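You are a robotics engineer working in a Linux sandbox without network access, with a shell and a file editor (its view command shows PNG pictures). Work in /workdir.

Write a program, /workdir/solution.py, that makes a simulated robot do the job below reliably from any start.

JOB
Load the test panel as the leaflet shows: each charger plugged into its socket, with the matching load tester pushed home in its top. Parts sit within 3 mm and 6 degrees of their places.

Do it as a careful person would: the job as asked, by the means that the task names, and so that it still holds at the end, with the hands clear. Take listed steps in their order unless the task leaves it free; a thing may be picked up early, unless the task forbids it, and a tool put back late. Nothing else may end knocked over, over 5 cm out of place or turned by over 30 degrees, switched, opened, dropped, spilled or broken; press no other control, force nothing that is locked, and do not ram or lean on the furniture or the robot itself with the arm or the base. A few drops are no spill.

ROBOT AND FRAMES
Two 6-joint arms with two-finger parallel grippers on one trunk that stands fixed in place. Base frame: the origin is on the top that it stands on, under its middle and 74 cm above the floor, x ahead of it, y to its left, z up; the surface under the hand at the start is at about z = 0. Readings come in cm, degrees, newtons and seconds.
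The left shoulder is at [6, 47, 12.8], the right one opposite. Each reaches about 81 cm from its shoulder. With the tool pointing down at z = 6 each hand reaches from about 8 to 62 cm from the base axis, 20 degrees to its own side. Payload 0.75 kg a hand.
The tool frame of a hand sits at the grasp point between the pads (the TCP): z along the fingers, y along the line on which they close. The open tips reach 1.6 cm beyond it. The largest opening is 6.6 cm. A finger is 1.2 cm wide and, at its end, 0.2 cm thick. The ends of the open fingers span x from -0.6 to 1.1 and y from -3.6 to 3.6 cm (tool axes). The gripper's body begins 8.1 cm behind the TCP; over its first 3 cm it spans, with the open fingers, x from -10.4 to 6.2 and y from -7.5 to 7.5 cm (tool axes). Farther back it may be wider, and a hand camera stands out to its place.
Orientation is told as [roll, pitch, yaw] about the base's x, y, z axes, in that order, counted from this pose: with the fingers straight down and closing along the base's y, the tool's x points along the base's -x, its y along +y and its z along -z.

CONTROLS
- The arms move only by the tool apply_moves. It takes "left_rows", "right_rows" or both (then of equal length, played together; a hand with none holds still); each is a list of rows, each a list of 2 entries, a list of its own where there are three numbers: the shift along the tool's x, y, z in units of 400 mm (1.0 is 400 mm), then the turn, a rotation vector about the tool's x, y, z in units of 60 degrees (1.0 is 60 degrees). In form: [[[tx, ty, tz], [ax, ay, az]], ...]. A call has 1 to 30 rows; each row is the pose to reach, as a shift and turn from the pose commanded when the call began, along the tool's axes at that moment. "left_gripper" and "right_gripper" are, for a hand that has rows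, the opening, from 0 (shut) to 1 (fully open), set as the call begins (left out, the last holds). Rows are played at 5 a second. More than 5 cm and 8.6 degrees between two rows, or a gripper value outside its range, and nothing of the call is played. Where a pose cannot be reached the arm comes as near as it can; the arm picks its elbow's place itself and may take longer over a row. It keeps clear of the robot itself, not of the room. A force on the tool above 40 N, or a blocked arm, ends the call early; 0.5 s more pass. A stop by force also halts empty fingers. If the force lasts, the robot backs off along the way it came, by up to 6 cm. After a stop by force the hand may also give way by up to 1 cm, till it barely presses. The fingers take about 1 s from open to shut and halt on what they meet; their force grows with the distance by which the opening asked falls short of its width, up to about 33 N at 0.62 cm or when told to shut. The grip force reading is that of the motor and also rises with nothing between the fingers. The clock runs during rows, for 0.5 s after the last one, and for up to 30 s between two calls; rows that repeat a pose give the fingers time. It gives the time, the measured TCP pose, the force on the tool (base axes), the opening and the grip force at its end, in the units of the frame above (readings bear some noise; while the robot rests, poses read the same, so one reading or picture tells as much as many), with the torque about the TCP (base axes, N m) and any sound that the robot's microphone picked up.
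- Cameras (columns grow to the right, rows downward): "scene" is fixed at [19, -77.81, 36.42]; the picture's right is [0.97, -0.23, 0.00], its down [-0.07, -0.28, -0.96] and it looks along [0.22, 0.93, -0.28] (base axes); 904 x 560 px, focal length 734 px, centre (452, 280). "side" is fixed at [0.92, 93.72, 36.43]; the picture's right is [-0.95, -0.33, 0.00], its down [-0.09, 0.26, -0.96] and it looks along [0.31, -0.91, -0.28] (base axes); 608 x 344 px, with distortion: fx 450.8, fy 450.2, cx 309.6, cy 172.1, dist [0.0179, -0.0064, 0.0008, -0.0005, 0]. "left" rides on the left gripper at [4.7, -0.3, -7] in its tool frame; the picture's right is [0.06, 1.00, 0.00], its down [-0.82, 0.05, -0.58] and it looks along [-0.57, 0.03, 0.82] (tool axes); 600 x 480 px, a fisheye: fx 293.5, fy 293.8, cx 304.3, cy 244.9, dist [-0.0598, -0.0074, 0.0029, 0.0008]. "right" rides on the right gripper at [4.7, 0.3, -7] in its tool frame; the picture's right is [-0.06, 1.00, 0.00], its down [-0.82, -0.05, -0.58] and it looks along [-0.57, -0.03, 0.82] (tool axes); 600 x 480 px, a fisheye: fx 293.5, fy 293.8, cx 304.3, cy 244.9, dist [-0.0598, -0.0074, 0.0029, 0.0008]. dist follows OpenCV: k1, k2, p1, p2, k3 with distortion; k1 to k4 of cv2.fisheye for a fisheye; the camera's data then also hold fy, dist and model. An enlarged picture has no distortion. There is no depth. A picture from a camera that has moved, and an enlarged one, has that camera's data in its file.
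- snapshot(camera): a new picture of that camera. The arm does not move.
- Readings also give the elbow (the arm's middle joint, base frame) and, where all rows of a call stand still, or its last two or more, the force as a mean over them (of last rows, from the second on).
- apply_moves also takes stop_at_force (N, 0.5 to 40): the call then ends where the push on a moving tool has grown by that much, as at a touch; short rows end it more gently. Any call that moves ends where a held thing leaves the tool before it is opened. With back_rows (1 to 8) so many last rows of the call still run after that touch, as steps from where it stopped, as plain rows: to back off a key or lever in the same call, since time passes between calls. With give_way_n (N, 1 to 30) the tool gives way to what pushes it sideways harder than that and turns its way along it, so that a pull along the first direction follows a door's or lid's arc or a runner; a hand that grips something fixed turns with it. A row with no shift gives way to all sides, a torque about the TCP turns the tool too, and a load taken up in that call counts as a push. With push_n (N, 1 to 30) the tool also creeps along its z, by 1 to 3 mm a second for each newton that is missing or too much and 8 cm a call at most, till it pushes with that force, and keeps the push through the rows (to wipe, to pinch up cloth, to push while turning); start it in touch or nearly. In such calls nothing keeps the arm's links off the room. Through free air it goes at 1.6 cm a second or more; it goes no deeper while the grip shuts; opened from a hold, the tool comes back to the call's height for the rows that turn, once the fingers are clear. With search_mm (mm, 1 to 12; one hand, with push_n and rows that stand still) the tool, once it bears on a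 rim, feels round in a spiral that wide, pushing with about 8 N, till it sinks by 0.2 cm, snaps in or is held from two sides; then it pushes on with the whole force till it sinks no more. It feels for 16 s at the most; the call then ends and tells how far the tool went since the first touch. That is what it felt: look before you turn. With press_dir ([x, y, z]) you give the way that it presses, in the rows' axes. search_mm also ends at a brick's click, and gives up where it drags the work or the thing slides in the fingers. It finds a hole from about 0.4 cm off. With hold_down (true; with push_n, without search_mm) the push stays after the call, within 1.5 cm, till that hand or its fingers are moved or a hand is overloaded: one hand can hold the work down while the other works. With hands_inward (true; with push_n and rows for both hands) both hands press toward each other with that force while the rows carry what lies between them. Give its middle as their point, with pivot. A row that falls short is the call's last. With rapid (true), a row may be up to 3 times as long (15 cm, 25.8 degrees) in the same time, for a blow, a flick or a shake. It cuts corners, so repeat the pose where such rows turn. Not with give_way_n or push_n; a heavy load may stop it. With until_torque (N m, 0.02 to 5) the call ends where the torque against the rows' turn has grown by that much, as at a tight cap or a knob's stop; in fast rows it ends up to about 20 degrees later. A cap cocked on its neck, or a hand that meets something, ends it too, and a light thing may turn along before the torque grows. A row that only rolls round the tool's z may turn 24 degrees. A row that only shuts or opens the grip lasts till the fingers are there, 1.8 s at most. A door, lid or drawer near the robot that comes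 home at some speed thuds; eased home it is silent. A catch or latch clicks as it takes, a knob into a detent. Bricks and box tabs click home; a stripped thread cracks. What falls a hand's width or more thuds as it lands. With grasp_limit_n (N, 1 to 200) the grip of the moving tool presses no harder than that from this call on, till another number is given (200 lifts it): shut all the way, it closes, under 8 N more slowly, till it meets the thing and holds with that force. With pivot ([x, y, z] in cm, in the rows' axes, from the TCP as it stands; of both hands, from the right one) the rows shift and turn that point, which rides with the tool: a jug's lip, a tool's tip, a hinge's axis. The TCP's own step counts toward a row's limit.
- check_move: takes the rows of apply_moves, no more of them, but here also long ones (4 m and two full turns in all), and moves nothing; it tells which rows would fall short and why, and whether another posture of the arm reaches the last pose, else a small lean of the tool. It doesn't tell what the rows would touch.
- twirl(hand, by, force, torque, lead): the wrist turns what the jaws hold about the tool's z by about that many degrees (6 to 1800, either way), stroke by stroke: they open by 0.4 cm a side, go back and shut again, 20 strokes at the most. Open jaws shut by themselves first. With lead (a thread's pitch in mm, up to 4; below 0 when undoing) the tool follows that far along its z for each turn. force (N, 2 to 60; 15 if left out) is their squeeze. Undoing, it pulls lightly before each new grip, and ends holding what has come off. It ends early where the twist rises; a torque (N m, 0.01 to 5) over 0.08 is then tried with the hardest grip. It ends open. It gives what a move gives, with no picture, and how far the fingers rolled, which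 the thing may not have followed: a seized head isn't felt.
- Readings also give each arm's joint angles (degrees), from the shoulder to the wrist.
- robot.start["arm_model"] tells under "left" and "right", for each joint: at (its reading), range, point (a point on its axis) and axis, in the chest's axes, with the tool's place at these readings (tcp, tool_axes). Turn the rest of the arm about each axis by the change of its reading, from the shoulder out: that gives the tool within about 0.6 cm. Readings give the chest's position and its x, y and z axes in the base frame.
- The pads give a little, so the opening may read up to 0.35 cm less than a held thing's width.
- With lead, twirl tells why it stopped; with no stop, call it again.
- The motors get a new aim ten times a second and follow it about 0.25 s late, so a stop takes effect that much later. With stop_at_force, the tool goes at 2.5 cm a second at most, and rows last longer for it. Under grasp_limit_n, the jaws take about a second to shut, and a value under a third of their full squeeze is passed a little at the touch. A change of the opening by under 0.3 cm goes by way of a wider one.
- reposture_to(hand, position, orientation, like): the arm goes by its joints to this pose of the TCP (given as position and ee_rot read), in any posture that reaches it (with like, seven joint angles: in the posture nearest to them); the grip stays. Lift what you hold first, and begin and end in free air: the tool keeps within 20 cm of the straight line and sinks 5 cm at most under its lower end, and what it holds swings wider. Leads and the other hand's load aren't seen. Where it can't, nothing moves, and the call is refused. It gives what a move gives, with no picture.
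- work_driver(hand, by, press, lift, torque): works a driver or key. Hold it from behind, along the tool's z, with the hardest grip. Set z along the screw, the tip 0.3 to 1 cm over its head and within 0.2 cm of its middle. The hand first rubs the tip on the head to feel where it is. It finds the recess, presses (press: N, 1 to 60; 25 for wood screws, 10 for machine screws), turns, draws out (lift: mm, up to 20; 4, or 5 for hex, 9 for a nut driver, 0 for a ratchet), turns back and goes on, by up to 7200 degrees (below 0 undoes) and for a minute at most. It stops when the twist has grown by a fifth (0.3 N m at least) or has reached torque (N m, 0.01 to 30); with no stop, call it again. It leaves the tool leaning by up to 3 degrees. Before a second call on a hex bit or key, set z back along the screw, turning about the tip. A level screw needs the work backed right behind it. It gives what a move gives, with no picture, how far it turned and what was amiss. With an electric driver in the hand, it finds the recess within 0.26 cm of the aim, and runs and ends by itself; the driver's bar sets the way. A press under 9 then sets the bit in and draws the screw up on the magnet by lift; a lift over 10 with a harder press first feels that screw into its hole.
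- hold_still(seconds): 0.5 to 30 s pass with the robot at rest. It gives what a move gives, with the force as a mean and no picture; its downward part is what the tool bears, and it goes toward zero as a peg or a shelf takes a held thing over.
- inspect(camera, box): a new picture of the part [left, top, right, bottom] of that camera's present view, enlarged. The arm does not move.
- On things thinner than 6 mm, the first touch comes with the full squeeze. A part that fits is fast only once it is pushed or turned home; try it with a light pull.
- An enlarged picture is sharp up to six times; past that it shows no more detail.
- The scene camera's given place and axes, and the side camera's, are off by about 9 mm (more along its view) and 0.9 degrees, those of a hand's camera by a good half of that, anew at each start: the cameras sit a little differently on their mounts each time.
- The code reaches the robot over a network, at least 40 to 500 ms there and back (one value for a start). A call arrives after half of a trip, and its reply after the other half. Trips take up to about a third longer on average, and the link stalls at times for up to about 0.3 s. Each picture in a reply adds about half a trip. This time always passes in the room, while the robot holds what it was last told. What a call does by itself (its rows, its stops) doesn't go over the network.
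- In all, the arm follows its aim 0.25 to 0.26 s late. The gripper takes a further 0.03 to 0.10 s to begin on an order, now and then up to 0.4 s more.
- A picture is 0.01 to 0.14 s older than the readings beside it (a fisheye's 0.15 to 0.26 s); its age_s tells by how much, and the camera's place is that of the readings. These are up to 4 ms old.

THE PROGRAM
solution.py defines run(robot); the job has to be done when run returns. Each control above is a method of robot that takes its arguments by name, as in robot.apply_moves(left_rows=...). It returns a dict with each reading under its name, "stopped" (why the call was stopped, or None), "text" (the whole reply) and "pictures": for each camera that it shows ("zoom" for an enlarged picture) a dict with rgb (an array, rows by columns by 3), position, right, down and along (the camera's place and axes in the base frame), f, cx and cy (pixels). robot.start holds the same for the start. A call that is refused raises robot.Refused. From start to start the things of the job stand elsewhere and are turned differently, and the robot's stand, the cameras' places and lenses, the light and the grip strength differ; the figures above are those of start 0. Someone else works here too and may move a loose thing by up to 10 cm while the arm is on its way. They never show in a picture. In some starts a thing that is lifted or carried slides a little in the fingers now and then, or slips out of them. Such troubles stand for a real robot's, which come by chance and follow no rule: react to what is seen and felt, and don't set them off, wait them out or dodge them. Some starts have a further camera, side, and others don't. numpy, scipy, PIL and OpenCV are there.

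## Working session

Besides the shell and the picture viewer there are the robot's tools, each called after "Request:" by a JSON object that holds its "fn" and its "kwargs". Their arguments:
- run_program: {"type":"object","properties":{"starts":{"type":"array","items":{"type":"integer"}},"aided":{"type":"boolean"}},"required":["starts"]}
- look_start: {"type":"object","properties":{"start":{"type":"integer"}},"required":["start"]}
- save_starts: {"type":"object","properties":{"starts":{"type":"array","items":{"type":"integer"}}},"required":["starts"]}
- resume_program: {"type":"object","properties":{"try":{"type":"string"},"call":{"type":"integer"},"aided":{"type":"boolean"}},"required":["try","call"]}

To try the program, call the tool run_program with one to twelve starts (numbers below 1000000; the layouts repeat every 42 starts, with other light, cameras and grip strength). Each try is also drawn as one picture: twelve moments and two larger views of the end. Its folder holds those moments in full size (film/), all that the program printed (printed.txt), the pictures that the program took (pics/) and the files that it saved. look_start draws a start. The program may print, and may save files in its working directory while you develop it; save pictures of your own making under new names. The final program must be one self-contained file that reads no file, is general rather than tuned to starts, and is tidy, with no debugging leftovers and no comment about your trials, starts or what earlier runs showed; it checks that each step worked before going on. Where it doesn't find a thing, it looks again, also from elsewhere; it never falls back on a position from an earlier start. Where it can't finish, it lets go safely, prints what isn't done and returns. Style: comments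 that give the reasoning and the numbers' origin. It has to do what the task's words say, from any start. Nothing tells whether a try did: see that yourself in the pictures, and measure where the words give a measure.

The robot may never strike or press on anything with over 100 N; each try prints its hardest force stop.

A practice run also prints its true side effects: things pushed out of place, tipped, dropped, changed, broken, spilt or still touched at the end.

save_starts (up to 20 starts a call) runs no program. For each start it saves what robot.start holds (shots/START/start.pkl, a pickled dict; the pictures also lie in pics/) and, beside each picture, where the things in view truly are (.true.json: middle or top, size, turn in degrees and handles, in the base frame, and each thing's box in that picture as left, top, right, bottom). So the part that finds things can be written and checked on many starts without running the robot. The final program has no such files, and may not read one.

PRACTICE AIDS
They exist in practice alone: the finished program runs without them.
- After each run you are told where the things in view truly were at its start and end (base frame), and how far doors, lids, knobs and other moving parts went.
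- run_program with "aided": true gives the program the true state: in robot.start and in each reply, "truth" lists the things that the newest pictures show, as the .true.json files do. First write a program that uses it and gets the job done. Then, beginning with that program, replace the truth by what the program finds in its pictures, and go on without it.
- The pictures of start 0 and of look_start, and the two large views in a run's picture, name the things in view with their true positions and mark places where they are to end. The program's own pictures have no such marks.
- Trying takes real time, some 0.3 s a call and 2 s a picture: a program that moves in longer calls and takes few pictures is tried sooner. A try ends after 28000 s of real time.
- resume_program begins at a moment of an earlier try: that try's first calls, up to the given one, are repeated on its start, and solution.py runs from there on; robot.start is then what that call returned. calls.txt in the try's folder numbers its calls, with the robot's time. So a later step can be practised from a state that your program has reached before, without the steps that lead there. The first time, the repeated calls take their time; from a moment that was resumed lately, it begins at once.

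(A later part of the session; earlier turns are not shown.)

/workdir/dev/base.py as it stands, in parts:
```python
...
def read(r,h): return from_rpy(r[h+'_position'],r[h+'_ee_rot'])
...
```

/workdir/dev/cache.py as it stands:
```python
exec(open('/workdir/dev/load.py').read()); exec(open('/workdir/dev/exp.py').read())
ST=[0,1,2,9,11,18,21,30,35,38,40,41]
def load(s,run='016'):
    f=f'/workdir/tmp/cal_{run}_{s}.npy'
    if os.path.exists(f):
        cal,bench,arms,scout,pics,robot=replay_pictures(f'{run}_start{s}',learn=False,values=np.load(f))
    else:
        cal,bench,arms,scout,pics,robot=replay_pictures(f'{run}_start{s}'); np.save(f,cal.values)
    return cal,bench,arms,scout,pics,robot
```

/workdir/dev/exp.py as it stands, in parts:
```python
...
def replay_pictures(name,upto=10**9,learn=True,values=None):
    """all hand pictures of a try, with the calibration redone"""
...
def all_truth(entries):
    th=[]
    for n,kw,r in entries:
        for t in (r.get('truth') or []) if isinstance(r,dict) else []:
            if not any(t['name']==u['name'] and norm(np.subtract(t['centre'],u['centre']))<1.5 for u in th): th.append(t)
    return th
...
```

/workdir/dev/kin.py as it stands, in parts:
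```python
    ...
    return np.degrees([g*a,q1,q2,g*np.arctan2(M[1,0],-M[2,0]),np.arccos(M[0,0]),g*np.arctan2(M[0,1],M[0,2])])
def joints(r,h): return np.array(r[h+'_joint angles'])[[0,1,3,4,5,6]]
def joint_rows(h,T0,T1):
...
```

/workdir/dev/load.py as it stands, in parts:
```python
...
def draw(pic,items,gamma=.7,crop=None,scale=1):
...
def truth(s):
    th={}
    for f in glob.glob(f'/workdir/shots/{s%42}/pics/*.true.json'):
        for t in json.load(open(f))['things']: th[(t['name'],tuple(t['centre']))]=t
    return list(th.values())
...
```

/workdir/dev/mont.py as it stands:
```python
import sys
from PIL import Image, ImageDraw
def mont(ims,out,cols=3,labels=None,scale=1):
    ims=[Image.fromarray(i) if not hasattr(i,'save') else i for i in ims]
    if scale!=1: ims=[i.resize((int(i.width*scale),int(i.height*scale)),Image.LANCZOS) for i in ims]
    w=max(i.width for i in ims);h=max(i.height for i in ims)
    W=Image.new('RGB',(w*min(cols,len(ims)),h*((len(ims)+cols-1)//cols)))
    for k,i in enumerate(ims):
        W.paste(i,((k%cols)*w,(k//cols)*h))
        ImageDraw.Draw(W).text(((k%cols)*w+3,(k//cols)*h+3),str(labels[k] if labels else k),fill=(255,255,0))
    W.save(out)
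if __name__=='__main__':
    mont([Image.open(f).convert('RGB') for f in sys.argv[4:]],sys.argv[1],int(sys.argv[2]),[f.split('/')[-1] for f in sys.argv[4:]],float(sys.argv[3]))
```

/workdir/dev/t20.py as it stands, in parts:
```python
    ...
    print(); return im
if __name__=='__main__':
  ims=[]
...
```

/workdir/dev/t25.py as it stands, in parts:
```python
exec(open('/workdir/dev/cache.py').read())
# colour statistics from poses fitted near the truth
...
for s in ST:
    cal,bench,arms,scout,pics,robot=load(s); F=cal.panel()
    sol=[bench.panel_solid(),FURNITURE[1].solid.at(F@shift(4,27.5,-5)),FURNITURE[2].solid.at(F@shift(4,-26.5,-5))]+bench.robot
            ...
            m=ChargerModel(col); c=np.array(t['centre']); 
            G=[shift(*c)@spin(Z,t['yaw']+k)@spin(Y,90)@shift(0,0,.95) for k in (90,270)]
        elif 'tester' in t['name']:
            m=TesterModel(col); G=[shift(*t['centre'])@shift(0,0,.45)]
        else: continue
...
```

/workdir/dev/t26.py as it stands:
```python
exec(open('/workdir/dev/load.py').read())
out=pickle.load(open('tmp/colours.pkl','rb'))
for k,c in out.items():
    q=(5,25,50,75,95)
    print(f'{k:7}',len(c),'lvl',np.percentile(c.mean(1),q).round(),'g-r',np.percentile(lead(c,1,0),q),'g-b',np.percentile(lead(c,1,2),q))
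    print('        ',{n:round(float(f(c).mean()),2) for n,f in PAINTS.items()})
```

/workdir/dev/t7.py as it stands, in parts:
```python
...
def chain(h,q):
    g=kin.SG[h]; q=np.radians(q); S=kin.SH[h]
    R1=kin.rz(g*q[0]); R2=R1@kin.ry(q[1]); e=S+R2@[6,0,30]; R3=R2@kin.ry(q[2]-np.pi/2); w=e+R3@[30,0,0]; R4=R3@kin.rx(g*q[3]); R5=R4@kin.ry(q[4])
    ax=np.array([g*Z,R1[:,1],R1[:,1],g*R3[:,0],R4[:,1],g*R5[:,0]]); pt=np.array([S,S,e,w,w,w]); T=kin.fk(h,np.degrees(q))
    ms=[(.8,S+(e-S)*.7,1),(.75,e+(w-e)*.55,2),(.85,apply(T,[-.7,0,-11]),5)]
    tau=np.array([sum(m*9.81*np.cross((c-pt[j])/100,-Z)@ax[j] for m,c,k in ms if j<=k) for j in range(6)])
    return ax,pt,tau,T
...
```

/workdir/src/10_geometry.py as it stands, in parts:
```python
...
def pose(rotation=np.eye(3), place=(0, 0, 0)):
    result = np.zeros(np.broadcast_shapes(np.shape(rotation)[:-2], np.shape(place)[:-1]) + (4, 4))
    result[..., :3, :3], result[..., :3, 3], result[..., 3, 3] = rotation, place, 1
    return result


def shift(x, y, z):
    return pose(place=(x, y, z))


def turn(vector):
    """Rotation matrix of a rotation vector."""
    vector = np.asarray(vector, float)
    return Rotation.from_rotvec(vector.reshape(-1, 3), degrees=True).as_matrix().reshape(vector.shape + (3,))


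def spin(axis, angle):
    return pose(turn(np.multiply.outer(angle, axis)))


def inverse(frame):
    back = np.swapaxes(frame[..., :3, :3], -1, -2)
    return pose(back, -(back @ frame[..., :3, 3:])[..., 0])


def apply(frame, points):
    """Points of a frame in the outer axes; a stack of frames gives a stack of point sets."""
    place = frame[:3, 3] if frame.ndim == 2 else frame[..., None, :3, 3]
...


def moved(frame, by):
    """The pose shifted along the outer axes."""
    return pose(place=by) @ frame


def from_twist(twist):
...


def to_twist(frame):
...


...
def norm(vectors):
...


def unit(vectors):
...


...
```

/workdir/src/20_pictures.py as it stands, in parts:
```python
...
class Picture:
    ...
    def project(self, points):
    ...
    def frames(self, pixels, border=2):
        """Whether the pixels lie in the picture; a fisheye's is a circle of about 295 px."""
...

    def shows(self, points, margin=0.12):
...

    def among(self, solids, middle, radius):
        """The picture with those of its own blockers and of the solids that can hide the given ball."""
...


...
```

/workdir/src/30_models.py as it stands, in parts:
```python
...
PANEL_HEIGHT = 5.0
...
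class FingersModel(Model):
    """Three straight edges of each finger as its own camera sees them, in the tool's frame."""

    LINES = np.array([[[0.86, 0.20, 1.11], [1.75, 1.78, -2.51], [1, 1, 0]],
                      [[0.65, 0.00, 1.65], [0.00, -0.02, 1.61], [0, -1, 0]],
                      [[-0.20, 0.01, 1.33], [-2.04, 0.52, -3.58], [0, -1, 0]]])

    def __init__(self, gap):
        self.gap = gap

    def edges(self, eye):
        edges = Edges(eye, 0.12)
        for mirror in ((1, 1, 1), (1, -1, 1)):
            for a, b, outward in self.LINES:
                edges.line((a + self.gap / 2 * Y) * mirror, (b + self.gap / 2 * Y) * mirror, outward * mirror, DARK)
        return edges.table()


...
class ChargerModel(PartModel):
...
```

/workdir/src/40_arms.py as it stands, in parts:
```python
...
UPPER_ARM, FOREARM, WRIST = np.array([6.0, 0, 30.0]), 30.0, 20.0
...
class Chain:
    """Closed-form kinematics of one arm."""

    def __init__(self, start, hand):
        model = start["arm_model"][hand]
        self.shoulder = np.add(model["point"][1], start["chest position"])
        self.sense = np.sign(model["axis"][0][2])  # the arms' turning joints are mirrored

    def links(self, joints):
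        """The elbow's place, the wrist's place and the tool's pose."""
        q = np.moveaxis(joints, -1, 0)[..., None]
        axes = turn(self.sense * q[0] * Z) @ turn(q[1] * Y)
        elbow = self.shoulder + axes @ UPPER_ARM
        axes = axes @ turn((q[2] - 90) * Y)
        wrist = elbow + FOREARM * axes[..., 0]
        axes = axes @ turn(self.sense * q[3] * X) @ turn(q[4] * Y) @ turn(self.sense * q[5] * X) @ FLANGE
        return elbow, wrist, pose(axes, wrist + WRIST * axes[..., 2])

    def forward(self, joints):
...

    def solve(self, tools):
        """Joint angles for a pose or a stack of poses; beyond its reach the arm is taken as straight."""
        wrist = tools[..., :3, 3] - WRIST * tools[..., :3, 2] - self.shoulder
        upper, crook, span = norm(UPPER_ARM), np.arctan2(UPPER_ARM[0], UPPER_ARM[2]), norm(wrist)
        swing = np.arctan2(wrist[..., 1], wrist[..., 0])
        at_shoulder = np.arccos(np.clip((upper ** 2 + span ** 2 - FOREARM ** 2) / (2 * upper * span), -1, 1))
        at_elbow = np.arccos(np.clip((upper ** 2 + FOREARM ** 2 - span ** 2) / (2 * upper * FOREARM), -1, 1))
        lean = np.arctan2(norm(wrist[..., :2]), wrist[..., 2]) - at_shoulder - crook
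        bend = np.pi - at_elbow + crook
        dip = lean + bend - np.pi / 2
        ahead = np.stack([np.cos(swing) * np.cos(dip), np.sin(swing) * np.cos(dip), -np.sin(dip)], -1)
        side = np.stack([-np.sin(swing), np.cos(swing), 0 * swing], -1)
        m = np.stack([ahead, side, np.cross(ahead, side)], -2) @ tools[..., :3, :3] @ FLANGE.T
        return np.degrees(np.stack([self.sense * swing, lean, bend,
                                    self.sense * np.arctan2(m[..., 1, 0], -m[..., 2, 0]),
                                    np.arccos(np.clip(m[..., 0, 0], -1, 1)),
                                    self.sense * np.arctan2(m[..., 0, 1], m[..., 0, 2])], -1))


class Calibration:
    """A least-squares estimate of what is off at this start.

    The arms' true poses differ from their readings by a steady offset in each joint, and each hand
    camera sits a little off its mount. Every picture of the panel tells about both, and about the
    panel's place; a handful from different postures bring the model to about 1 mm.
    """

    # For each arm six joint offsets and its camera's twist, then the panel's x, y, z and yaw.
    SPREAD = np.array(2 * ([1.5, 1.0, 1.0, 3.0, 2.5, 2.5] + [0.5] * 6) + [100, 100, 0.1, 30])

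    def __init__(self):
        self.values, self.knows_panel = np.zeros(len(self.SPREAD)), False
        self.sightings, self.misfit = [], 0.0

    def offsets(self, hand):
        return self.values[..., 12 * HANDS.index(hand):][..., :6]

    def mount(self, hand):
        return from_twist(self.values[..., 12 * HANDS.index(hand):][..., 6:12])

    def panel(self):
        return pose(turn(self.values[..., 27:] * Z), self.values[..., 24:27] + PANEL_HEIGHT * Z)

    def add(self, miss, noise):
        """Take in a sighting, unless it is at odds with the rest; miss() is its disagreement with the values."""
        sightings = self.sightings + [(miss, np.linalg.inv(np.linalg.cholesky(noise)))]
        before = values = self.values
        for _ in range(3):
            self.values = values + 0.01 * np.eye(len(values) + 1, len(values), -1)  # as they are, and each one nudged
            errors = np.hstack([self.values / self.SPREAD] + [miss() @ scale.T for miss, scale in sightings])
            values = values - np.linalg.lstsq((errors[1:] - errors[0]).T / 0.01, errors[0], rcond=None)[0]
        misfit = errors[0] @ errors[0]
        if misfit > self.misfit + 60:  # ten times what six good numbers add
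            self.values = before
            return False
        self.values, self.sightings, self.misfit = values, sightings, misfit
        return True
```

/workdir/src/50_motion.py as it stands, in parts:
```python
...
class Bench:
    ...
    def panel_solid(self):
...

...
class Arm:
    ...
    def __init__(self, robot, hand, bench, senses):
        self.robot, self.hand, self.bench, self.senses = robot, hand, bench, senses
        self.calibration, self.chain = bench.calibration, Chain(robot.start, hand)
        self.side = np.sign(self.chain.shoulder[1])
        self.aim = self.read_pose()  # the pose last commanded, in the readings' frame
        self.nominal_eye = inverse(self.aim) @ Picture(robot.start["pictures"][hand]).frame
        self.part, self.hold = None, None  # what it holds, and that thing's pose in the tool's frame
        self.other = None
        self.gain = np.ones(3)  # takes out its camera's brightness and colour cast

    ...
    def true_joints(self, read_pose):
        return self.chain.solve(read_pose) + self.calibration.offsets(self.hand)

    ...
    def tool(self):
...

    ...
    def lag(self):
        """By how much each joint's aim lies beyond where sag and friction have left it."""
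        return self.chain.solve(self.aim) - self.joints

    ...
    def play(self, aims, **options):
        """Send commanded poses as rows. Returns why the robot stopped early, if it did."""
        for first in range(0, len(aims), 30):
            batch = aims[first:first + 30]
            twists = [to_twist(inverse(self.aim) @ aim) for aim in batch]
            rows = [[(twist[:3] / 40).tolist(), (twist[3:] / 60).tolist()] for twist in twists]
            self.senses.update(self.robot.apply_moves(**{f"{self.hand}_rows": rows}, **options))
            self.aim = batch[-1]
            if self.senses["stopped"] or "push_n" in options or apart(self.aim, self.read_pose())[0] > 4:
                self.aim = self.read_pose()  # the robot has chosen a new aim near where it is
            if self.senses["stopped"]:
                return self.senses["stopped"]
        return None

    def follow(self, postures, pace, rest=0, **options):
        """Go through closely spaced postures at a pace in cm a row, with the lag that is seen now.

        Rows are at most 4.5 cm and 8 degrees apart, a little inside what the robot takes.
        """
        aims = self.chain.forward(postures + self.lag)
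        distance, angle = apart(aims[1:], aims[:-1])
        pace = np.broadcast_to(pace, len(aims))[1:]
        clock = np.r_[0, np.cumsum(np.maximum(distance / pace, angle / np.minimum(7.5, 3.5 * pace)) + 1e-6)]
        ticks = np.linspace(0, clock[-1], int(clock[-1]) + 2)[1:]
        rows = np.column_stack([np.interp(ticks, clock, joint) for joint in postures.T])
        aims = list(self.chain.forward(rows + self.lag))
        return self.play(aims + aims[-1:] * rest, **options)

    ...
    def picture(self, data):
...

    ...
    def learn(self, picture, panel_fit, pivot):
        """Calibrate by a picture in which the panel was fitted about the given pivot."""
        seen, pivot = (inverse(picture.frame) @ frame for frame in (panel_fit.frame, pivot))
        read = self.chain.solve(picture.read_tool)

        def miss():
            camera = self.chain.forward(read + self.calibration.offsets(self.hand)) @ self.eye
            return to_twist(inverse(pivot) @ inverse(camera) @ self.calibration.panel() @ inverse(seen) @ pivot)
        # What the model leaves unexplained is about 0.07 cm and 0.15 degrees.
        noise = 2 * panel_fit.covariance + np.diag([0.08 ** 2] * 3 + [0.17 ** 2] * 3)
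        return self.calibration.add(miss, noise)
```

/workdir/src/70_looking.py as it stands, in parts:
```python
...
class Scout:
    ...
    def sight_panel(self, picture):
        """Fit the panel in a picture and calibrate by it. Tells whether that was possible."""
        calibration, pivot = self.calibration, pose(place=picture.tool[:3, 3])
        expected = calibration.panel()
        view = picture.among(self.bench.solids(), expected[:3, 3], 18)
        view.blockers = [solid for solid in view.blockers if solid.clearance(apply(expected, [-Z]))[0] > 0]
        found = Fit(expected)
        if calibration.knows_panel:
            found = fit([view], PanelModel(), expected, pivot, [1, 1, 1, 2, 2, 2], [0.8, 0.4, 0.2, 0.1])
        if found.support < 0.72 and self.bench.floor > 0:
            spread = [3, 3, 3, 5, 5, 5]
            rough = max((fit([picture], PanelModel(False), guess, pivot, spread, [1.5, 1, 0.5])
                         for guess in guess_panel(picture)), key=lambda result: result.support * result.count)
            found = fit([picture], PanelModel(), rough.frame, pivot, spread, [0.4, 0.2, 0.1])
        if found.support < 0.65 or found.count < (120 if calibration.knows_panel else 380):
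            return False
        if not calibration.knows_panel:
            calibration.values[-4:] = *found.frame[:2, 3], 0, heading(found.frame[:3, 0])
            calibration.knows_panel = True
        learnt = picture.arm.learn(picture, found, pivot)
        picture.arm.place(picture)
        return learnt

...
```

View /workdir/tmp/a.png

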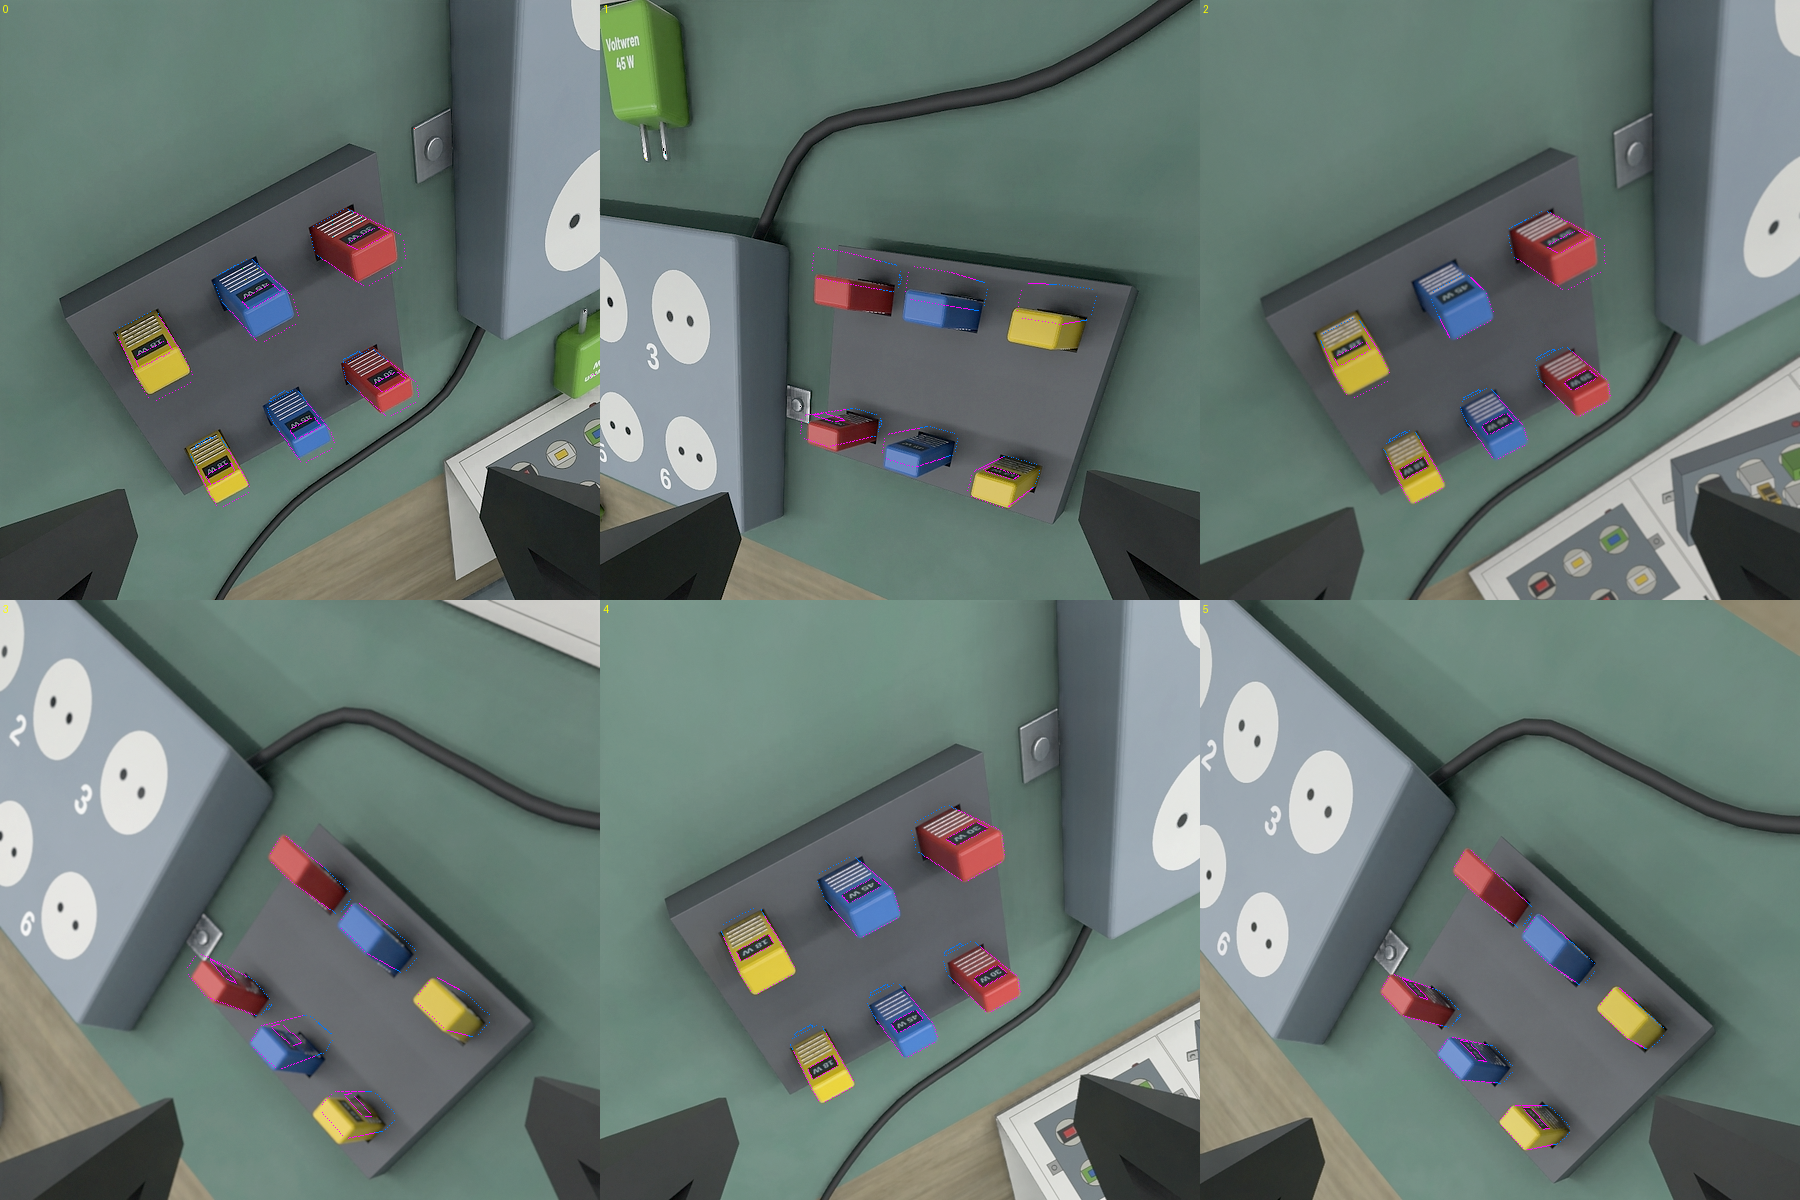

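```bash
cd /workdir; cat > dev/t28.py <<'E'
exec(open('/workdir/dev/cache.py').read())
data=[]
old_learn=Arm.learn
def learn(self,picture,f,pivot):
    data.append(dict(s=cur,hand=self.hand,read=self.chain.solve(picture.read_tool),seen=inverse(picture.frame)@f.frame,pivot=inverse(picture.frame)@pivot,cov=f.covariance,call=picture.call,support=f.support,count=f.count))
    return old_learn(self,picture,f,pivot)
Arm.learn=learn
old_add=Calibration.add
meta={}
for cur in ST:
    cal,bench,arms,scout,pics,robot=replay_pictures(f'016_start{cur}')
    for d in data:
        if d['s']==cur:
            # joints before the last move, for the direction of motion
            hist=[r[d['hand']+'_joint angles'] for n,kw,r in robot.old[:d['call']] if isinstance(r,dict) and d['hand']+'_joint angles' in r]
            mv=[(kw,i) for i,(n,kw,r) in enumerate(robot.old[:d['call']]) if n=='apply_moves' and d['hand']+'_rows' in kw]
            d['hist']=np.array(hist)
    m={}
    for a in arms:
        p=a.picture(robot.start['pictures'][a.hand]); tool,camera=p.tool,p.frame; p.blockers=[]
        f=max((fit([p],FingersModel(p.gap),tool@shift(dx,dy,0),camera,[1,1,1,2,2,2],[.6,.3,.15,.08],prior=tool) for dx in (-.8,0,.8) for dy in (-.6,0,.6)),key=lambda r:r.support)
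        m[a.hand]=dict(chain=(a.chain.shoulder,a.chain.sense),eye=a.nominal_eye,seen=inverse(f.frame)@camera,cov=f.covariance)
    m['values']=cal.values; meta[cur]=m
pickle.dump((data,meta),open('tmp/sight.pkl','wb')); print(len(data))
E
time python3 dev/t28.py
```

```text
227
real	0m57.805s
user	0m49.907s
sys	0m7.280s
```

```bash
cd /workdir; cat > dev/t29.py <<'E'
exec(open('/workdir/dev/load.py').read())
data,meta=pickle.load(open('tmp/sight.pkl','rb'))
def tp(s):
    c=np.mean([t['centre'] for t in truth(s) if 'tester' in t['name']],0); return shift(round(c[0]-4),round(c[1]+26.5),5)
class C(Chain):
    def __init__(s,sh,se): s.shoulder,s.sense=sh,se
def torques(ch,q):
    """gravity moments about each joint for unit masses at elbow, wrist, hand centre (in 30 cm)"""
    q=np.atleast_2d(q); Q=np.moveaxis(q,-1,0)[...,None]
    A0=turn(ch.sense*Q[0]*Z); A1=A0@turn(Q[1]*Y); el=ch.shoulder+A1@UPPER_ARM; A2=A1@turn((Q[2]-90)*Y); wr=el+30*A2[...,0]
    A3=A2@turn(ch.sense*Q[3]*X); A4=A3@turn(Q[4]*Y); T=ch.forward(q); cm=wr+9*T[:,:3,2]
    ax=[A1[...,1],A2[...,1],ch.sense*A2[...,0],A3[...,1]]; org=[ch.shoulder+0*el,el,wr,wr]
    mom=lambda k,p:np.sum(ax[k]*np.cross(p-org[k],-Z),-1)/30
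    t1=.8*mom(0,el)+.6*mom(0,wr)+1*mom(0,cm); t2=.6*mom(1,wr)+mom(1,cm)
    return np.stack([0*t1,t1,t2,mom(2,cm),mom(3,cm),0*t1],-1)
GROUPS={'off':[1.5,1,1,3,2.5,2.5],'mount':[.5]*6,'base':[.4,.4,.4,.5,.5,.001],'len':[.3,.3,.3,.3],'flex':[.001,1,1,3,3,.001],'gain':[1,1,1,1,1,1],'back':[.3]*6,'tool':[.3,.3,.3,1,1,.001],'focal':[1.]}
def camera(ch,d,P,eye):
    q=d['read']+P['off']
    if 'flex' in P: q=q+P['flex']*d['tau']
    if 'gain' in P: q=q+P['gain']*d['read']/100
    if 'back' in P: q=q+P['back']*d['dir']
    el,wr,T=ch.links(q)
    if 'len' in P:
        L=P['len']; T=moved(T,unit(el-ch.shoulder)*L[:,:1]+unit(wr-el)*L[:,1:2]+T[:,:3,2]*L[:,2:3])
    if 'base' in P: T=shift(*ch.shoulder)@from_twist(P['base'])@shift(*-ch.shoulder)@T
    if 'tool' in P: T=T@from_twist(P['tool'])
    return T@eye@from_twist(P['mount'])
def solve(s,groups,freepanel=False,noise=(.06,.13)):
    sp=np.array(sum([GROUPS[g] for g in groups],[])*2+([100,100,.1,30] if freepanel else [1e-4]*4)); n=(len(sp)-4)//2
    ds=[d for d in data if d['s']==s and d['support']>.65]; T0=tp(s)
    def split(v,h):
        i=n*HANDS.index(h); P={}
        for g in groups: P[g]=v[:,i:i+len(GROUPS[g])]; i+=len(GROUPS[g])
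        return P
    chs={h:C(*meta[s][h]['chain']) for h in HANDS}
    for d in ds:
        d['tau']=torques(chs[d['hand']],d['read'])[0]; H=d['hist'][:,[0,1,3,4,5,6]]; k=len(H)-1
        while k>0 and np.abs(H[k]-H[-1]).max()<.5: k-=1
        d['dir']=np.tanh((H[-1]-H[k])/3)
    def res(v):
        panel=pose(turn(v[:,-1:]*Z),v[:,-4:-1]+T0[:3,3]); raw=[];out=[]
        for d in ds:
            cam=camera(chs[d['hand']],d,split(v,d['hand']),meta[s][d['hand']]['eye'])
            e=to_twist(inverse(d['pivot'])@inverse(cam)@panel@inverse(d['seen'])@d['pivot']); raw.append(e[0])
            out.append(e@np.linalg.inv(np.linalg.cholesky(2*d['cov']+np.diag([noise[0]**2]*3+[noise[1]**2]*3))).T)
        for h in HANDS:
            m=meta[s][h]; e=to_twist(inverse(m['eye']@from_twist(split(v,h)['mount']))@m['seen'])
            out.append(e@np.linalg.inv(np.linalg.cholesky(m['cov']+np.diag([.03**2]*3+[.1**2]*3))).T)
        return np.hstack(out+[v/sp]),np.array(raw)
    v=np.zeros(len(sp))
    for _ in range(5):
        st=np.minimum(sp*.1,.01); E,raw=res(v+np.eye(len(v)+1,len(v),-1)*st); J=(E[1:]-E[0]).T/st; v=v-np.linalg.lstsq(J*sp,E[0],rcond=None)[0]*sp
    ev=E[0]@E[0]+np.linalg.slogdet((J*sp).T@(J*sp))[1]
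    return v,E[0]@E[0],ev,raw,{h:{g:x[0] for g,x in split(v[None],h).items()} for h in HANDS},ds
if __name__=='__main__':
  for extra in ([],['base'],['len'],['flex'],['gain'],['back'],['tool'],['base','flex'],['base','flex','back'],['base','flex','gain'],['base','len','flex','gain','back','tool']):
    R=[solve(s,['off','mount']+extra) for s in meta]; R2=[solve(s,['off','mount']+extra,True) for s in meta]
    raw=np.concatenate([r[3] for r in R])
    print(extra,'chi',round(sum(r[1] for r in R)),'ev',round(sum(r[2] for r in R)),'rms',raw.std(0),'| free chi',round(sum(r[1] for r in R2)),'panel err',np.sqrt(np.mean([r[0][-4:]**2 for r in R2],0)),flush=True)
E
time python3 dev/t29.py
```

```text
[] chi 1334 ev 2918 rms [0.21 0.21 0.12 0.29 0.32 0.14] | free chi 708 panel err [0.27 0.26 0.07 0.51]
['base'] chi 571 ev 2435 rms [0.09 0.09 0.07 0.15 0.15 0.06] | free chi 537 panel err [0.24 0.26 0.01 0.47]
['len'] chi 1102 ev 2837 rms [0.19 0.17 0.11 0.22 0.31 0.14] | free chi 651 panel err [0.25 0.3  0.04 0.51]
['flex'] chi 1126 ev 3013 rms [0.2  0.19 0.12 0.28 0.31 0.14] | free chi 658 panel err [0.26 0.29 0.07 0.52]
['gain'] chi 998 ev 3013 rms [0.19 0.17 0.11 0.27 0.31 0.17] | free chi 636 panel err [0.24 0.28 0.07 0.51]
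['back'] chi 1125 ev 3203 rms [0.21 0.18 0.11 0.27 0.32 0.15] | free chi 653 panel err [0.26 0.27 0.07 0.52]
['tool'] chi 1087 ev 2964 rms [0.2  0.2  0.12 0.31 0.33 0.14] | free chi 523 panel err [0.26 0.27 0.08 0.51]
['base', 'flex'] chi 552 ev 2694 rms [0.09 0.08 0.07 0.14 0.16 0.06] | free chi 518 panel err [0.25 0.27 0.01 0.47]
['base', 'flex', 'back'] chi 541 ev 3121 rms [0.09 0.08 0.07 0.14 0.16 0.05] | free chi 508 panel err [0.25 0.27 0.01 0.47]
['base', 'flex', 'gain'] chi 539 ev 2942 rms [0.09 0.08 0.07 0.14 0.16 0.06] | free chi 508 panel err [0.24 0.27 0.01 0.46]
['base', 'len', 'flex', 'gain', 'back', 'tool'] chi 363 ev 3454 rms [0.07 0.07 0.07 0.13 0.13 0.05] | free chi 332 panel err [0.24 0.27 0.01 0.46]
real	0m16.560s
user	0m16.401s
sys	0m0.084s
```

```bash
cd /workdir; cat > dev/t30.py <<'E'
exec(open('/workdir/dev/t29.py').read().split("if __name__")[0])
G=['off','mount','base','tool','len','flex']
A={g:[] for g in G}
for s in meta:
    v,chi,ev,raw,P,ds=solve(s,G)
    print(s,round(chi),'base',P['left']['base'][:5],P['right']['base'][:5],'tool',P['left']['tool'][:5],P['right']['tool'][:5])
    for g in G: A[g].append([P[h][g] for h in HANDS])
for g in G: print(g,'mean',np.mean(A[g],0)[0],np.mean(A[g],0)[1],'sd',np.std(A[g],0).mean(0))
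E
time python3 dev/t30.py
```

```text
0 24 base [ 0.18 -0.26 -0.03  0.26  0.45] [-0.38 -0.2  -0.05  0.27  0.53] tool [-0.01  0.06 -0.01  0.25  0.74] [-0.07  0.02 -0.02  0.03  0.65]
1 32 base [-0.36 -0.31 -0.    0.13  0.23] [ 0.75 -0.34  0.03  0.42  0.55] tool [-0.    0.07 -0.   -0.01  0.69] [ 0.06  0.05 -0.01  0.03  0.62]
2 31 base [ 0.09 -0.25 -0.08  0.13  0.07] [ 0.59 -0.11 -0.03 -0.16 -0.46] tool [-0.02  0.08 -0.    0.35  0.78] [ 0.09  0.09 -0.    0.13  0.63]
9 38 base [-0.97 -0.36 -0.14  0.19  0.24] [ 0.08 -0.07 -0.01  0.02 -0.31] tool [ 0.09 -0.02 -0.06  0.02  0.87] [ 0.04 -0.05 -0.05  0.21  0.74]
11 41 base [ 0.16 -0.06 -0.05 -0.01 -0.04] [-0.57 -0.19 -0.05  0.11  0.29] tool [ 0.01 -0.02 -0.06  0.06  0.46] [-0.03  0.   -0.   -0.08  0.85]
18 31 base [-0.44  0.16 -0.11 -0.05  0.1 ] [ 0.01 -0.2  -0.07  0.17  0.23] tool [ 0.03  0.05  0.   -0.09  0.78] [ 0.07  0.08  0.01 -0.06  0.93]
21 27 base [-0.46  0.15 -0.03 -0.06 -0.04] [ 0.61  0.15  0.21 -0.15  0.11] tool [ 0.03  0.05 -0.03  0.17  0.93] [0.06 0.03 0.04 0.1  0.73]
30 20 base [-0.24  0.06 -0.05  0.11 -0.12] [ 0.22  0.02 -0.04 -0.01 -0.31] tool [ 0.03 -0.04 -0.04  0.02  0.79] [-0.04 -0.02 -0.05  0.16  0.66]
35 33 base [-0.29  0.12 -0.06  0.07  0.22] [ 0.11  0.2  -0.13 -0.02  0.02] tool [ 0.   -0.03 -0.03  0.22  0.78] [-0.04 -0.04  0.   -0.06  0.89]
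38 27 base [ 0.17  0.05 -0.07 -0.03 -0.11] [-0.22 -0.15 -0.03  0.   -0.11] tool [ 0.01  0.04 -0.02  0.18  0.73] [ 0.    0.07 -0.03 -0.3   0.86]
40 38 base [-0.33  0.53  0.03 -0.16  0.43] [ 0.06 -0.11 -0.14  0.32  0.49] tool [ 0.06  0.07 -0.02 -0.12  0.76] [ 0.12 -0.03 -0.02  0.07  0.76]
41 37 base [-0.28 -0.08 -0.1   0.04  0.02] [0.7  0.13 0.01 0.17 0.32] tool [ 0.1   0.02 -0.06  0.25  0.71] [ 0.02 -0.05  0.01 -0.07  0.7 ]
off mean [-0.1  -0.16 -0.14  0.25 -0.59  0.68] [-0.44 -0.07 -0.03  1.24  0.65 -1.04] sd [0.7  0.25 0.15 2.24 1.17 1.74]
mount mean [-0.13 -0.24  0.08 -0.62  0.11 -0.05] [-0.05 -0.04  0.19 -0.64 -0.06 -0.02] sd [0.34 0.4  0.64 0.28 0.2  0.25]
base mean [-0.23 -0.02 -0.06  0.05  0.12  0.  ] [ 0.16 -0.07 -0.03  0.1   0.11 -0.  ] sd [0.37 0.2  0.06 0.14 0.26 0.  ]
tool mean [ 0.03  0.03 -0.03  0.11  0.75 -0.  ] [ 0.02  0.01 -0.01  0.01  0.75 -0.  ] sd [0.05 0.05 0.02 0.14 0.11 0.  ]
len mean [-0.04 -0.08 -0.03  0.  ] [-0.07 -0.04 -0.01 -0.  ] sd [0.05 0.04 0.02 0.  ]
flex mean [-0.    0.01  0.03  0.12  0.27  0.  ] [ 0.   -0.02 -0.02 -0.1  -0.03 -0.  ] sd [0.   0.02 0.09 0.25 0.29 0.  ]
real	0m1.797s
user	0m1.726s
sys	0m0.068s
```

```bash
cd /workdir; cat > dev/t31.py <<'E'
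src=open('/workdir/dev/t29.py').read().split("if __name__")[0]
src=src.replace("    return T@eye@","    return T@spin(Y,.78)@eye@").replace("([100,100,.1,30] if freepanel else [1e-4]*4)); n=(len(sp)-4)//2","freepanel); n=(len(sp)-6)//2")
src=src.replace("panel=pose(turn(v[:,-1:]*Z),v[:,-4:-1]+T0[:3,3])","panel=T0@from_twist(v[:,-6:])")
src=src.replace("e=to_twist(inverse(m['eye']@","e=to_twist(inverse(m['eye']@")
exec(src)
np.set_printoptions(precision=3)
for extra,pn in (([],[9,9,.1,1e-3,1e-3,9]),([],[9,9,.3,.4,.4,9]),(['base'],[9,9,.3,.4,.4,9]),(['tool'],[9,9,.3,.4,.4,9]),(['len'],[9,9,.3,.4,.4,9]),(['flex'],[9,9,.3,.4,.4,9]),(['back'],[9,9,.3,.4,.4,9]),(['gain'],[9,9,.3,.4,.4,9])):
    R=[solve(s,['off','mount']+extra,pn) for s in meta]
    raw=np.concatenate([r[3] for r in R])
    print(extra,'chi',round(sum(r[1] for r in R)),'ev',round(sum(r[2] for r in R)),'rms',raw.std(0),'panel',np.mean([r[0][-6:] for r in R],0),np.std([r[0][-6:] for r in R],0),flush=True)
    if not extra and pn[2]>.2:
        for r in R: print('   ',r[0][-6:],round(r[1]))
        print(np.mean([r[0][:24] for r in R],0),np.std([r[0][:24] for r in R],0))
E
time python3 dev/t31.py
```

```text
[] chi 561 ev 2497 rms [0.156 0.127 0.104 0.223 0.285 0.092] panel [ 0.066 -0.057  0.062 -0.    -0.    -0.272] [0.262 0.258 0.035 0.    0.    0.43 ]
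[] chi 479 ev 2492 rms [0.11  0.109 0.082 0.174 0.188 0.07 ] panel [ 0.065 -0.077  0.143 -0.052 -0.101 -0.28 ] [0.265 0.251 0.125 0.105 0.272 0.429]
    [ 0.191  0.371  0.267 -0.151 -0.499  0.374] 28
    [-0.132 -0.054  0.244 -0.216 -0.417 -0.751] 45
    [-0.477  0.017 -0.021  0.114  0.279 -0.389] 39
    [ 0.428 -0.016  0.04   0.063  0.127 -0.753] 48
    [ 0.347  0.295  0.176 -0.103 -0.146  0.465] 44
    [ 0.339 -0.141  0.274 -0.07  -0.201 -0.299] 44
    [-0.12  -0.465  0.039  0.074 -0.001 -0.811] 25
    [-0.018 -0.145 -0.009 -0.017  0.31  -0.307] 23
    [ 0.086 -0.253  0.131 -0.046 -0.094 -0.299] 35
    [0.062 0.157 0.055 0.037 0.114 0.285] 33
    [ 0.321 -0.425  0.395 -0.207 -0.543 -0.193] 75
    [-0.25  -0.267  0.13  -0.107 -0.146 -0.678] 40
[ 0.11  -0.19  -0.02   0.239 -0.552  0.701 -0.106 -0.241  0.073 -0.604  0.001 -0.049 -0.765 -0.239 -0.047  1.26   0.75  -1.063 -0.047 -0.033  0.183 -0.629 -0.053 -0.014] [1.079 0.349 0.243 2.877 0.936 2.499 0.303 0.38  0.818 0.26  0.221 0.251 0.621 0.374 0.289 1.632 1.412 1.053 0.389 0.409 0.471 0.256 0.389 0.283]
['base'] chi 387 ev 2525 rms [0.085 0.085 0.07  0.146 0.135 0.054] panel [ 0.036 -0.049  0.054 -0.032 -0.04  -0.243] [0.245 0.256 0.036 0.056 0.142 0.396]
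['tool'] chi 425 ev 2721 rms [0.103 0.104 0.082 0.173 0.183 0.064] panel [ 0.043 -0.08   0.161 -0.048 -0.097 -0.29 ] [0.256 0.253 0.144 0.116 0.268 0.423]
['len'] chi 428 ev 2569 rms [0.101 0.094 0.08  0.156 0.18  0.062] panel [ 0.028 -0.078  0.091 -0.065 -0.119 -0.282] [0.248 0.282 0.108 0.113 0.278 0.427]
['flex'] chi 439 ev 2739 rms [0.106 0.103 0.083 0.173 0.185 0.063] panel [ 0.049 -0.048  0.143 -0.036 -0.116 -0.272] [0.261 0.284 0.117 0.115 0.266 0.438]
['back'] chi 441 ev 2934 rms [0.104 0.103 0.083 0.173 0.176 0.064] panel [ 0.043 -0.072  0.143 -0.047 -0.087 -0.288] [0.263 0.255 0.118 0.106 0.255 0.434]
['gain'] chi 418 ev 2830 rms [0.102 0.096 0.081 0.17  0.182 0.066] panel [ 0.046 -0.082  0.157 -0.061 -0.128 -0.28 ] [0.24  0.248 0.135 0.121 0.27  0.426]
real	0m7.939s
user	0m5.724s
sys	0m0.169s
```

```bash
cd /workdir; python3 - <<'E'
exec(open('/workdir/dev/load.py').read())
L=FingersModel.LINES.copy(); L[:,:2]=apply(shift(.02,0,-.02)@spin(Y,.77),L[:,:2].reshape(-1,3)).reshape(3,2,3); print(L.round(2).tolist())
s=open('src/30_models.py').read()
a=s.index('    LINES = np.array('); b=s.index('    def __init__(self, gap)')
f=lambda r:'[['+', '.join(f'{v:.2f}' for v in r[0])+'], ['+', '.join(f'{v:.2f}' for v in r[1])+'], ['+', '.join(f'{int(v)}' for v in r[2])+']]'
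s=s[:a]+'    LINES = np.array(['+(',\n'+' '*22).join(f(r) for r in L)+'])\n\n'+s[b:]
open('src/30_models.py','w').write(s)

s=open('src/40_arms.py').read()
s=s.replace('''    """Closed-form kinematics of one arm."""

    def __init__(self, start, hand):
        model = start["arm_model"][hand]
''','''    """Closed-form kinematics of one arm: as its readings have it, or on its calibrated foot."""

    def __init__(self, start, hand, calibration=None):
        model = start["arm_model"][hand]
        self.hand, self.calibration = hand, calibration
''')
s=s.replace('''    def links(self, joints):
''','''    def base(self):
        return moved(self.calibration.foot(self.hand) if self.calibration else pose(), self.shoulder)

    def links(self, joints):
''')
s=s.replace('''        axes = turn(self.sense * q[0] * Z) @ turn(q[1] * Y)
        elbow = self.shoulder + axes @ UPPER_ARM
''','''        base = self.base()
        axes = base[..., :3, :3] @ turn(self.sense * q[0] * Z) @ turn(q[1] * Y)
        elbow = base[..., :3, 3] + axes @ UPPER_ARM
''')
s=s.replace('''        wrist = tools[..., :3, 3] - WRIST * tools[..., :3, 2] - self.shoulder
''','''        tools = inverse(self.base()) @ tools
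        wrist = tools[..., :3, 3] - WRIST * tools[..., :3, 2]
''')
s=s.replace('''    The arms' true poses differ from their readings by a steady offset in each joint, and each hand
    camera sits a little off its mount. Every picture of the panel tells about both, and about the
    panel's place; a handful from different postures bring the model to about 1 mm.''','''    The arms' true poses differ from their readings by a steady offset in each joint and in each arm's
    foot, and each hand camera sits a little off its mount. Every picture of the panel tells about all
    this and about the panel's place; a handful from different postures bring the model to about 1 mm.''')
s=s.replace('''    # For each arm six joint offsets and its camera's twist, then the panel's x, y, z and yaw.
    SPREAD = np.array(2 * ([1.5, 1.0, 1.0, 3.0, 2.5, 2.5] + [0.5] * 6) + [100, 100, 0.1, 30])
''','''    # For each arm six joint offsets, its camera's twist and its foot's twist, then the panel's x, y and yaw.
    SPREAD = np.array(2 * ([1.2, 0.6, 0.6, 3.0, 2.0, 2.5] + [0.5] * 6 + [0.35, 0.35, 0.15, 0.3, 0.3, 0.01])
                      + [100, 100, 30])
''')
a=s.index('    def offsets(self'); b=s.index('    def add(self, miss')
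s=s[:a]+'''    def offsets(self, hand):
        return self.values[..., 18 * HANDS.index(hand):][..., :6]

    def mount(self, hand):
        return from_twist(self.values[..., 18 * HANDS.index(hand):][..., 6:12])

    def foot(self, hand):
        return from_twist(self.values[..., 18 * HANDS.index(hand):][..., 12:18])

    def panel(self):
        return pose(turn(self.values[..., -1:] * Z), self.values[..., -3:] * (1, 1, 0) + PANEL_HEIGHT * Z)

'''+s[b:]
open('src/40_arms.py','w').write(s)

s=open('src/50_motion.py').read()
s=s.replace('''        self.calibration, self.chain = bench.calibration, Chain(robot.start, hand)
''','''        self.calibration = bench.calibration
        self.motors, self.chain = Chain(robot.start, hand), Chain(robot.start, hand, bench.calibration)
''')
s=s.replace("return self.chain.solve(read_pose) + self","return self.motors.solve(read_pose) + self")
s=s.replace("return self.chain.solve(self.aim) - self.joints","return self.motors.solve(self.aim) - self.joints")
s=s.replace("aims = self.chain.forward(postures + self.lag)","aims = self.motors.forward(postures + self.lag)")
s=s.replace("aims = list(self.chain.forward(rows + self.lag))","aims = list(self.motors.forward(rows + self.lag))")
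s=s.replace("read = self.chain.solve(picture.read_tool)","read = self.motors.solve(picture.read_tool)")
open('src/50_motion.py','w').write(s)
s=open('src/70_looking.py').read()
s=s.replace("calibration.values[-4:] = *found.frame[:2, 3], 0, heading","calibration.values[-3:] = *found.frame[:2, 3], heading")
open('src/70_looking.py','w').write(s)
E
grep -n "LINES = " -A3 src/30_models.py; rm tmp/cal_*; cat > dev/mkcache.py <<'E'
exec(open('/workdir/dev/cache.py').read())
for s in ST:
    cal,bench,arms,scout,pics,robot=load(s)
    r=np.array([m() for m,_ in cal.sightings[2:]])
    print(s,cal.values[-3:],round(cal.misfit),len(cal.sightings),len(scout.pictures),r.std(0),round(time.process_time()))
E
python3 dev/mkcache.py
```

```text
[[[0.89, 0.2, 1.08], [1.74, 1.78, -2.55], [1.0, 1.0, 0.0]], [[0.69, 0.0, 1.62], [0.04, -0.02, 1.59], [0.0, -1.0, 0.0]], [[-0.16, 0.01, 1.31], [-2.07, 0.52, -3.57], [0.0, -1.0, 0.0]]]
82:    LINES = np.array([[[0.89, 0.20, 1.08], [1.74, 1.78, -2.55], [1, 1, 0]],
83-                      [[0.69, 0.00, 1.62], [0.04, -0.02, 1.59], [0, -1, 0]],
84-                      [[-0.16, 0.01, 1.31], [-2.07, 0.52, -3.57], [0, -1, 0]]])
85-
0 [33.11  1.45  0.44] 27 22 22 [0.1  0.08 0.07 0.14 0.17 0.05] 5
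1 [32.73 -3.91 -0.6 ] 38 20 22 [0.1  0.12 0.09 0.21 0.16 0.06] 12
2 [27.58 -8.96 -0.29] 30 21 22 [0.1  0.15 0.09 0.2  0.16 0.06] 17
9 [18.45 -3.94 -0.51] 40 21 22 [0.11 0.08 0.07 0.13 0.17 0.05] 22
11 [33.28 -3.72  0.42] 41 21 22 [0.1  0.08 0.07 0.15 0.16 0.05] 28
18 [33.24 -4.13 -0.28] 33 21 22 [0.07 0.08 0.06 0.15 0.13 0.06] 33
21 [27.86  0.5  -0.83] 25 19 22 [0.07 0.09 0.06 0.17 0.11 0.06] 38
30 [23.01 -4.13 -0.28] 21 22 22 [0.09 0.05 0.05 0.12 0.14 0.05] 42
35 [18.02 -4.4  -0.33] 70 21 22 [0.15 0.17 0.11 0.31 0.22 0.07] 48
38 [28.05  1.13  0.25] 29 20 22 [0.08 0.07 0.05 0.14 0.15 0.05] 53
40 [33.16 10.67 -0.3 ] 44 22 22 [0.06 0.09 0.06 0.18 0.09 0.07] 57
41 [22.74 -4.22 -0.63] 35 21 22 [0.09 0.08 0.11 0.15 0.13 0.04] 63
```

```bash
cd /workdir; cat >> dev/cache.py <<'E'
def tp(s):
    c=np.mean([t['centre'] for t in truth(s) if 'tester' in t['name']],0); return shift(round(c[0]-4),round(c[1]+26.5),5)
E
sed -i 's/G=\[shift(\*c)/G=[W@shift(*c)/; s/G=\[shift(\*t\[/G=[W@shift(*t[/; s/; F=cal.panel()$/; F=cal.panel(); W=F@inverse(tp(s))/' dev/t25.py;  python3 dev/t25.py; echo; python3 dev/t26.py | head -12
```

```text
0 white fas 0.58; 0 black fas 0.45; 0 green fas 0.57; 0 green fas 0.52; 0 white fas 0.55; 1 black fas 0.49; 1 black fas 0.48; 2 black fas 0.55; 2 black fas 0.44; 9 white fas 0.55; 9 black fas 0.42; 9 green fas 0.54; 9 white fas 0.5; 11 black fas 0.43; 11 black fas 0.4; 18 black fas 0.56; 18 black fas 0.55; 21 black fas 0.54; 21 black fas 0.5; 30 black fas 0.57; 35 white fas 0.59; 35 black fas 0.55; 35 green fas 0.56; 35 black fas 0.55; 38 black fas 0.52; 38 black fas 0.43; 40 black fas 0.55; 40 black fas 0.47; 41 black fas 0.46; 41 green fas 0.58; 41 green fas 0.52; 41 white fas 0.59; 41 black fas 0.52; 
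white   22725 lvl [ 70. 106. 145. 208. 242.] g-r [-0.01  0.02  0.04  0.08  0.15] g-b [-0.02 -0.01  0.01  0.03  0.07]
         {'green': 0.0, 'white': 0.69, 'black': 0.03, 'red': 0.0, 'yellow': 0.0, 'blue': 0.0}
yellow  20116 lvl [ 50.  78. 102. 149. 172.] g-r [-0.16 -0.13 -0.1  -0.06  0.04] g-b [0.16 0.54 0.77 0.99 1.36]
         {'green': 0.0, 'white': 0.01, 'black': 0.01, 'red': 0.0, 'yellow': 0.64, 'blue': 0.02}
black   27721 lvl [ 19.  33.  49.  64. 128.] g-r [-0.    0.05  0.12  0.2   0.27] g-b [-0.04 -0.02  0.02  0.07  0.13]
         {'green': 0.01, 'white': 0.07, 'black': 0.64, 'red': 0.0, 'yellow': 0.0, 'blue': 0.0}
red     26958 lvl [ 34.  53.  77. 105. 127.] g-r [-1.12 -0.98 -0.77 -0.52 -0.21] g-b [-0.06 -0.02  0.01  0.04  0.08]
         {'green': 0.0, 'white': 0.02, 'black': 0.03, 'red': 0.72, 'yellow': 0.0, 'blue': 0.0}
green   25997 lvl [ 39.  57.  80. 117. 162.] g-r [0.15 0.3  0.36 0.41 0.46] g-b [0.23 0.44 0.61 0.83 0.94]
         {'green': 0.66, 'white': 0.03, 'black': 0.01, 'red': 0.0, 'yellow': 0.0, 'blue': 0.0}
blue    23101 lvl [ 37.  55.  81. 114. 135.] g-r [0.05 0.22 0.35 0.47 0.58] g-b [-0.59 -0.53 -0.45 -0.33 -0.16]
         {'green': 0.0, 'white': 0.02, 'black': 0.01, 'red': 0.02, 'yellow': 0.0, 'blue': 0.71}
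```

```bash
cd /workdir; cat > dev/t32.py <<'E'
exec(open('/workdir/dev/cache.py').read())
ims=[]
for s in (0,9):
    cal,bench,arms,scout,pics,robot=load(s); F=cal.panel(); W=F@inverse(tp(s))
    sol=[bench.panel_solid(),FURNITURE[1].solid.at(F@shift(4,27.5,-5))]+bench.robot
    for t in all_truth(robot.old):
        col=t['name'].split()[0]
        if 'black' in t['name'] and t['foot_top_z'][1]<2.9 or 'white' in t['name'] and len(ims)in(3,9):
            m=ChargerModel(col); c=np.array(t['centre']); 
            G=[W@shift(*c)@spin(Z,t['yaw']+k)@spin(Y,90)@shift(0,0,.95) for k in (90,270)]
            c=G[0][:3,3]; views=[p.among(sol,c,5) for p in pics]; views=[v for v in views if v.shows(c[None]+1.3*Z)[0] and v.frames(v.project(c),20)]
            z=sorted([v for v in views if v.fisheye is None],key=lambda v:norm(v.project(c)-300))[:3]
            r=max((fit(z,m,g,g,[1,1,1,5,5,5],[.6,.3,.15]) for g in G),key=lambda r:r.support); print(r.support,r.frame[:3,3],c)
            ims+=[draw(v,[(m,r.frame)],crop=380) for v in z]
mont(ims,'tmp/a.png',3+0*len(ims))
E
python3 dev/t32.py
```

```text
0.44717961269876644 [51.6  13.17  1.38] [49.68 12.91  1.4 ]
0.5507264249848774 [21.4  39.8   1.44] [22.4  41.39  1.4 ]
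0.4218223742307753 [35.72 15.95  1.36] [36.01 17.84  1.4 ]
0.49619020892928145 [31.47 40.69  1.52] [31.25 38.7   1.4 ]
```

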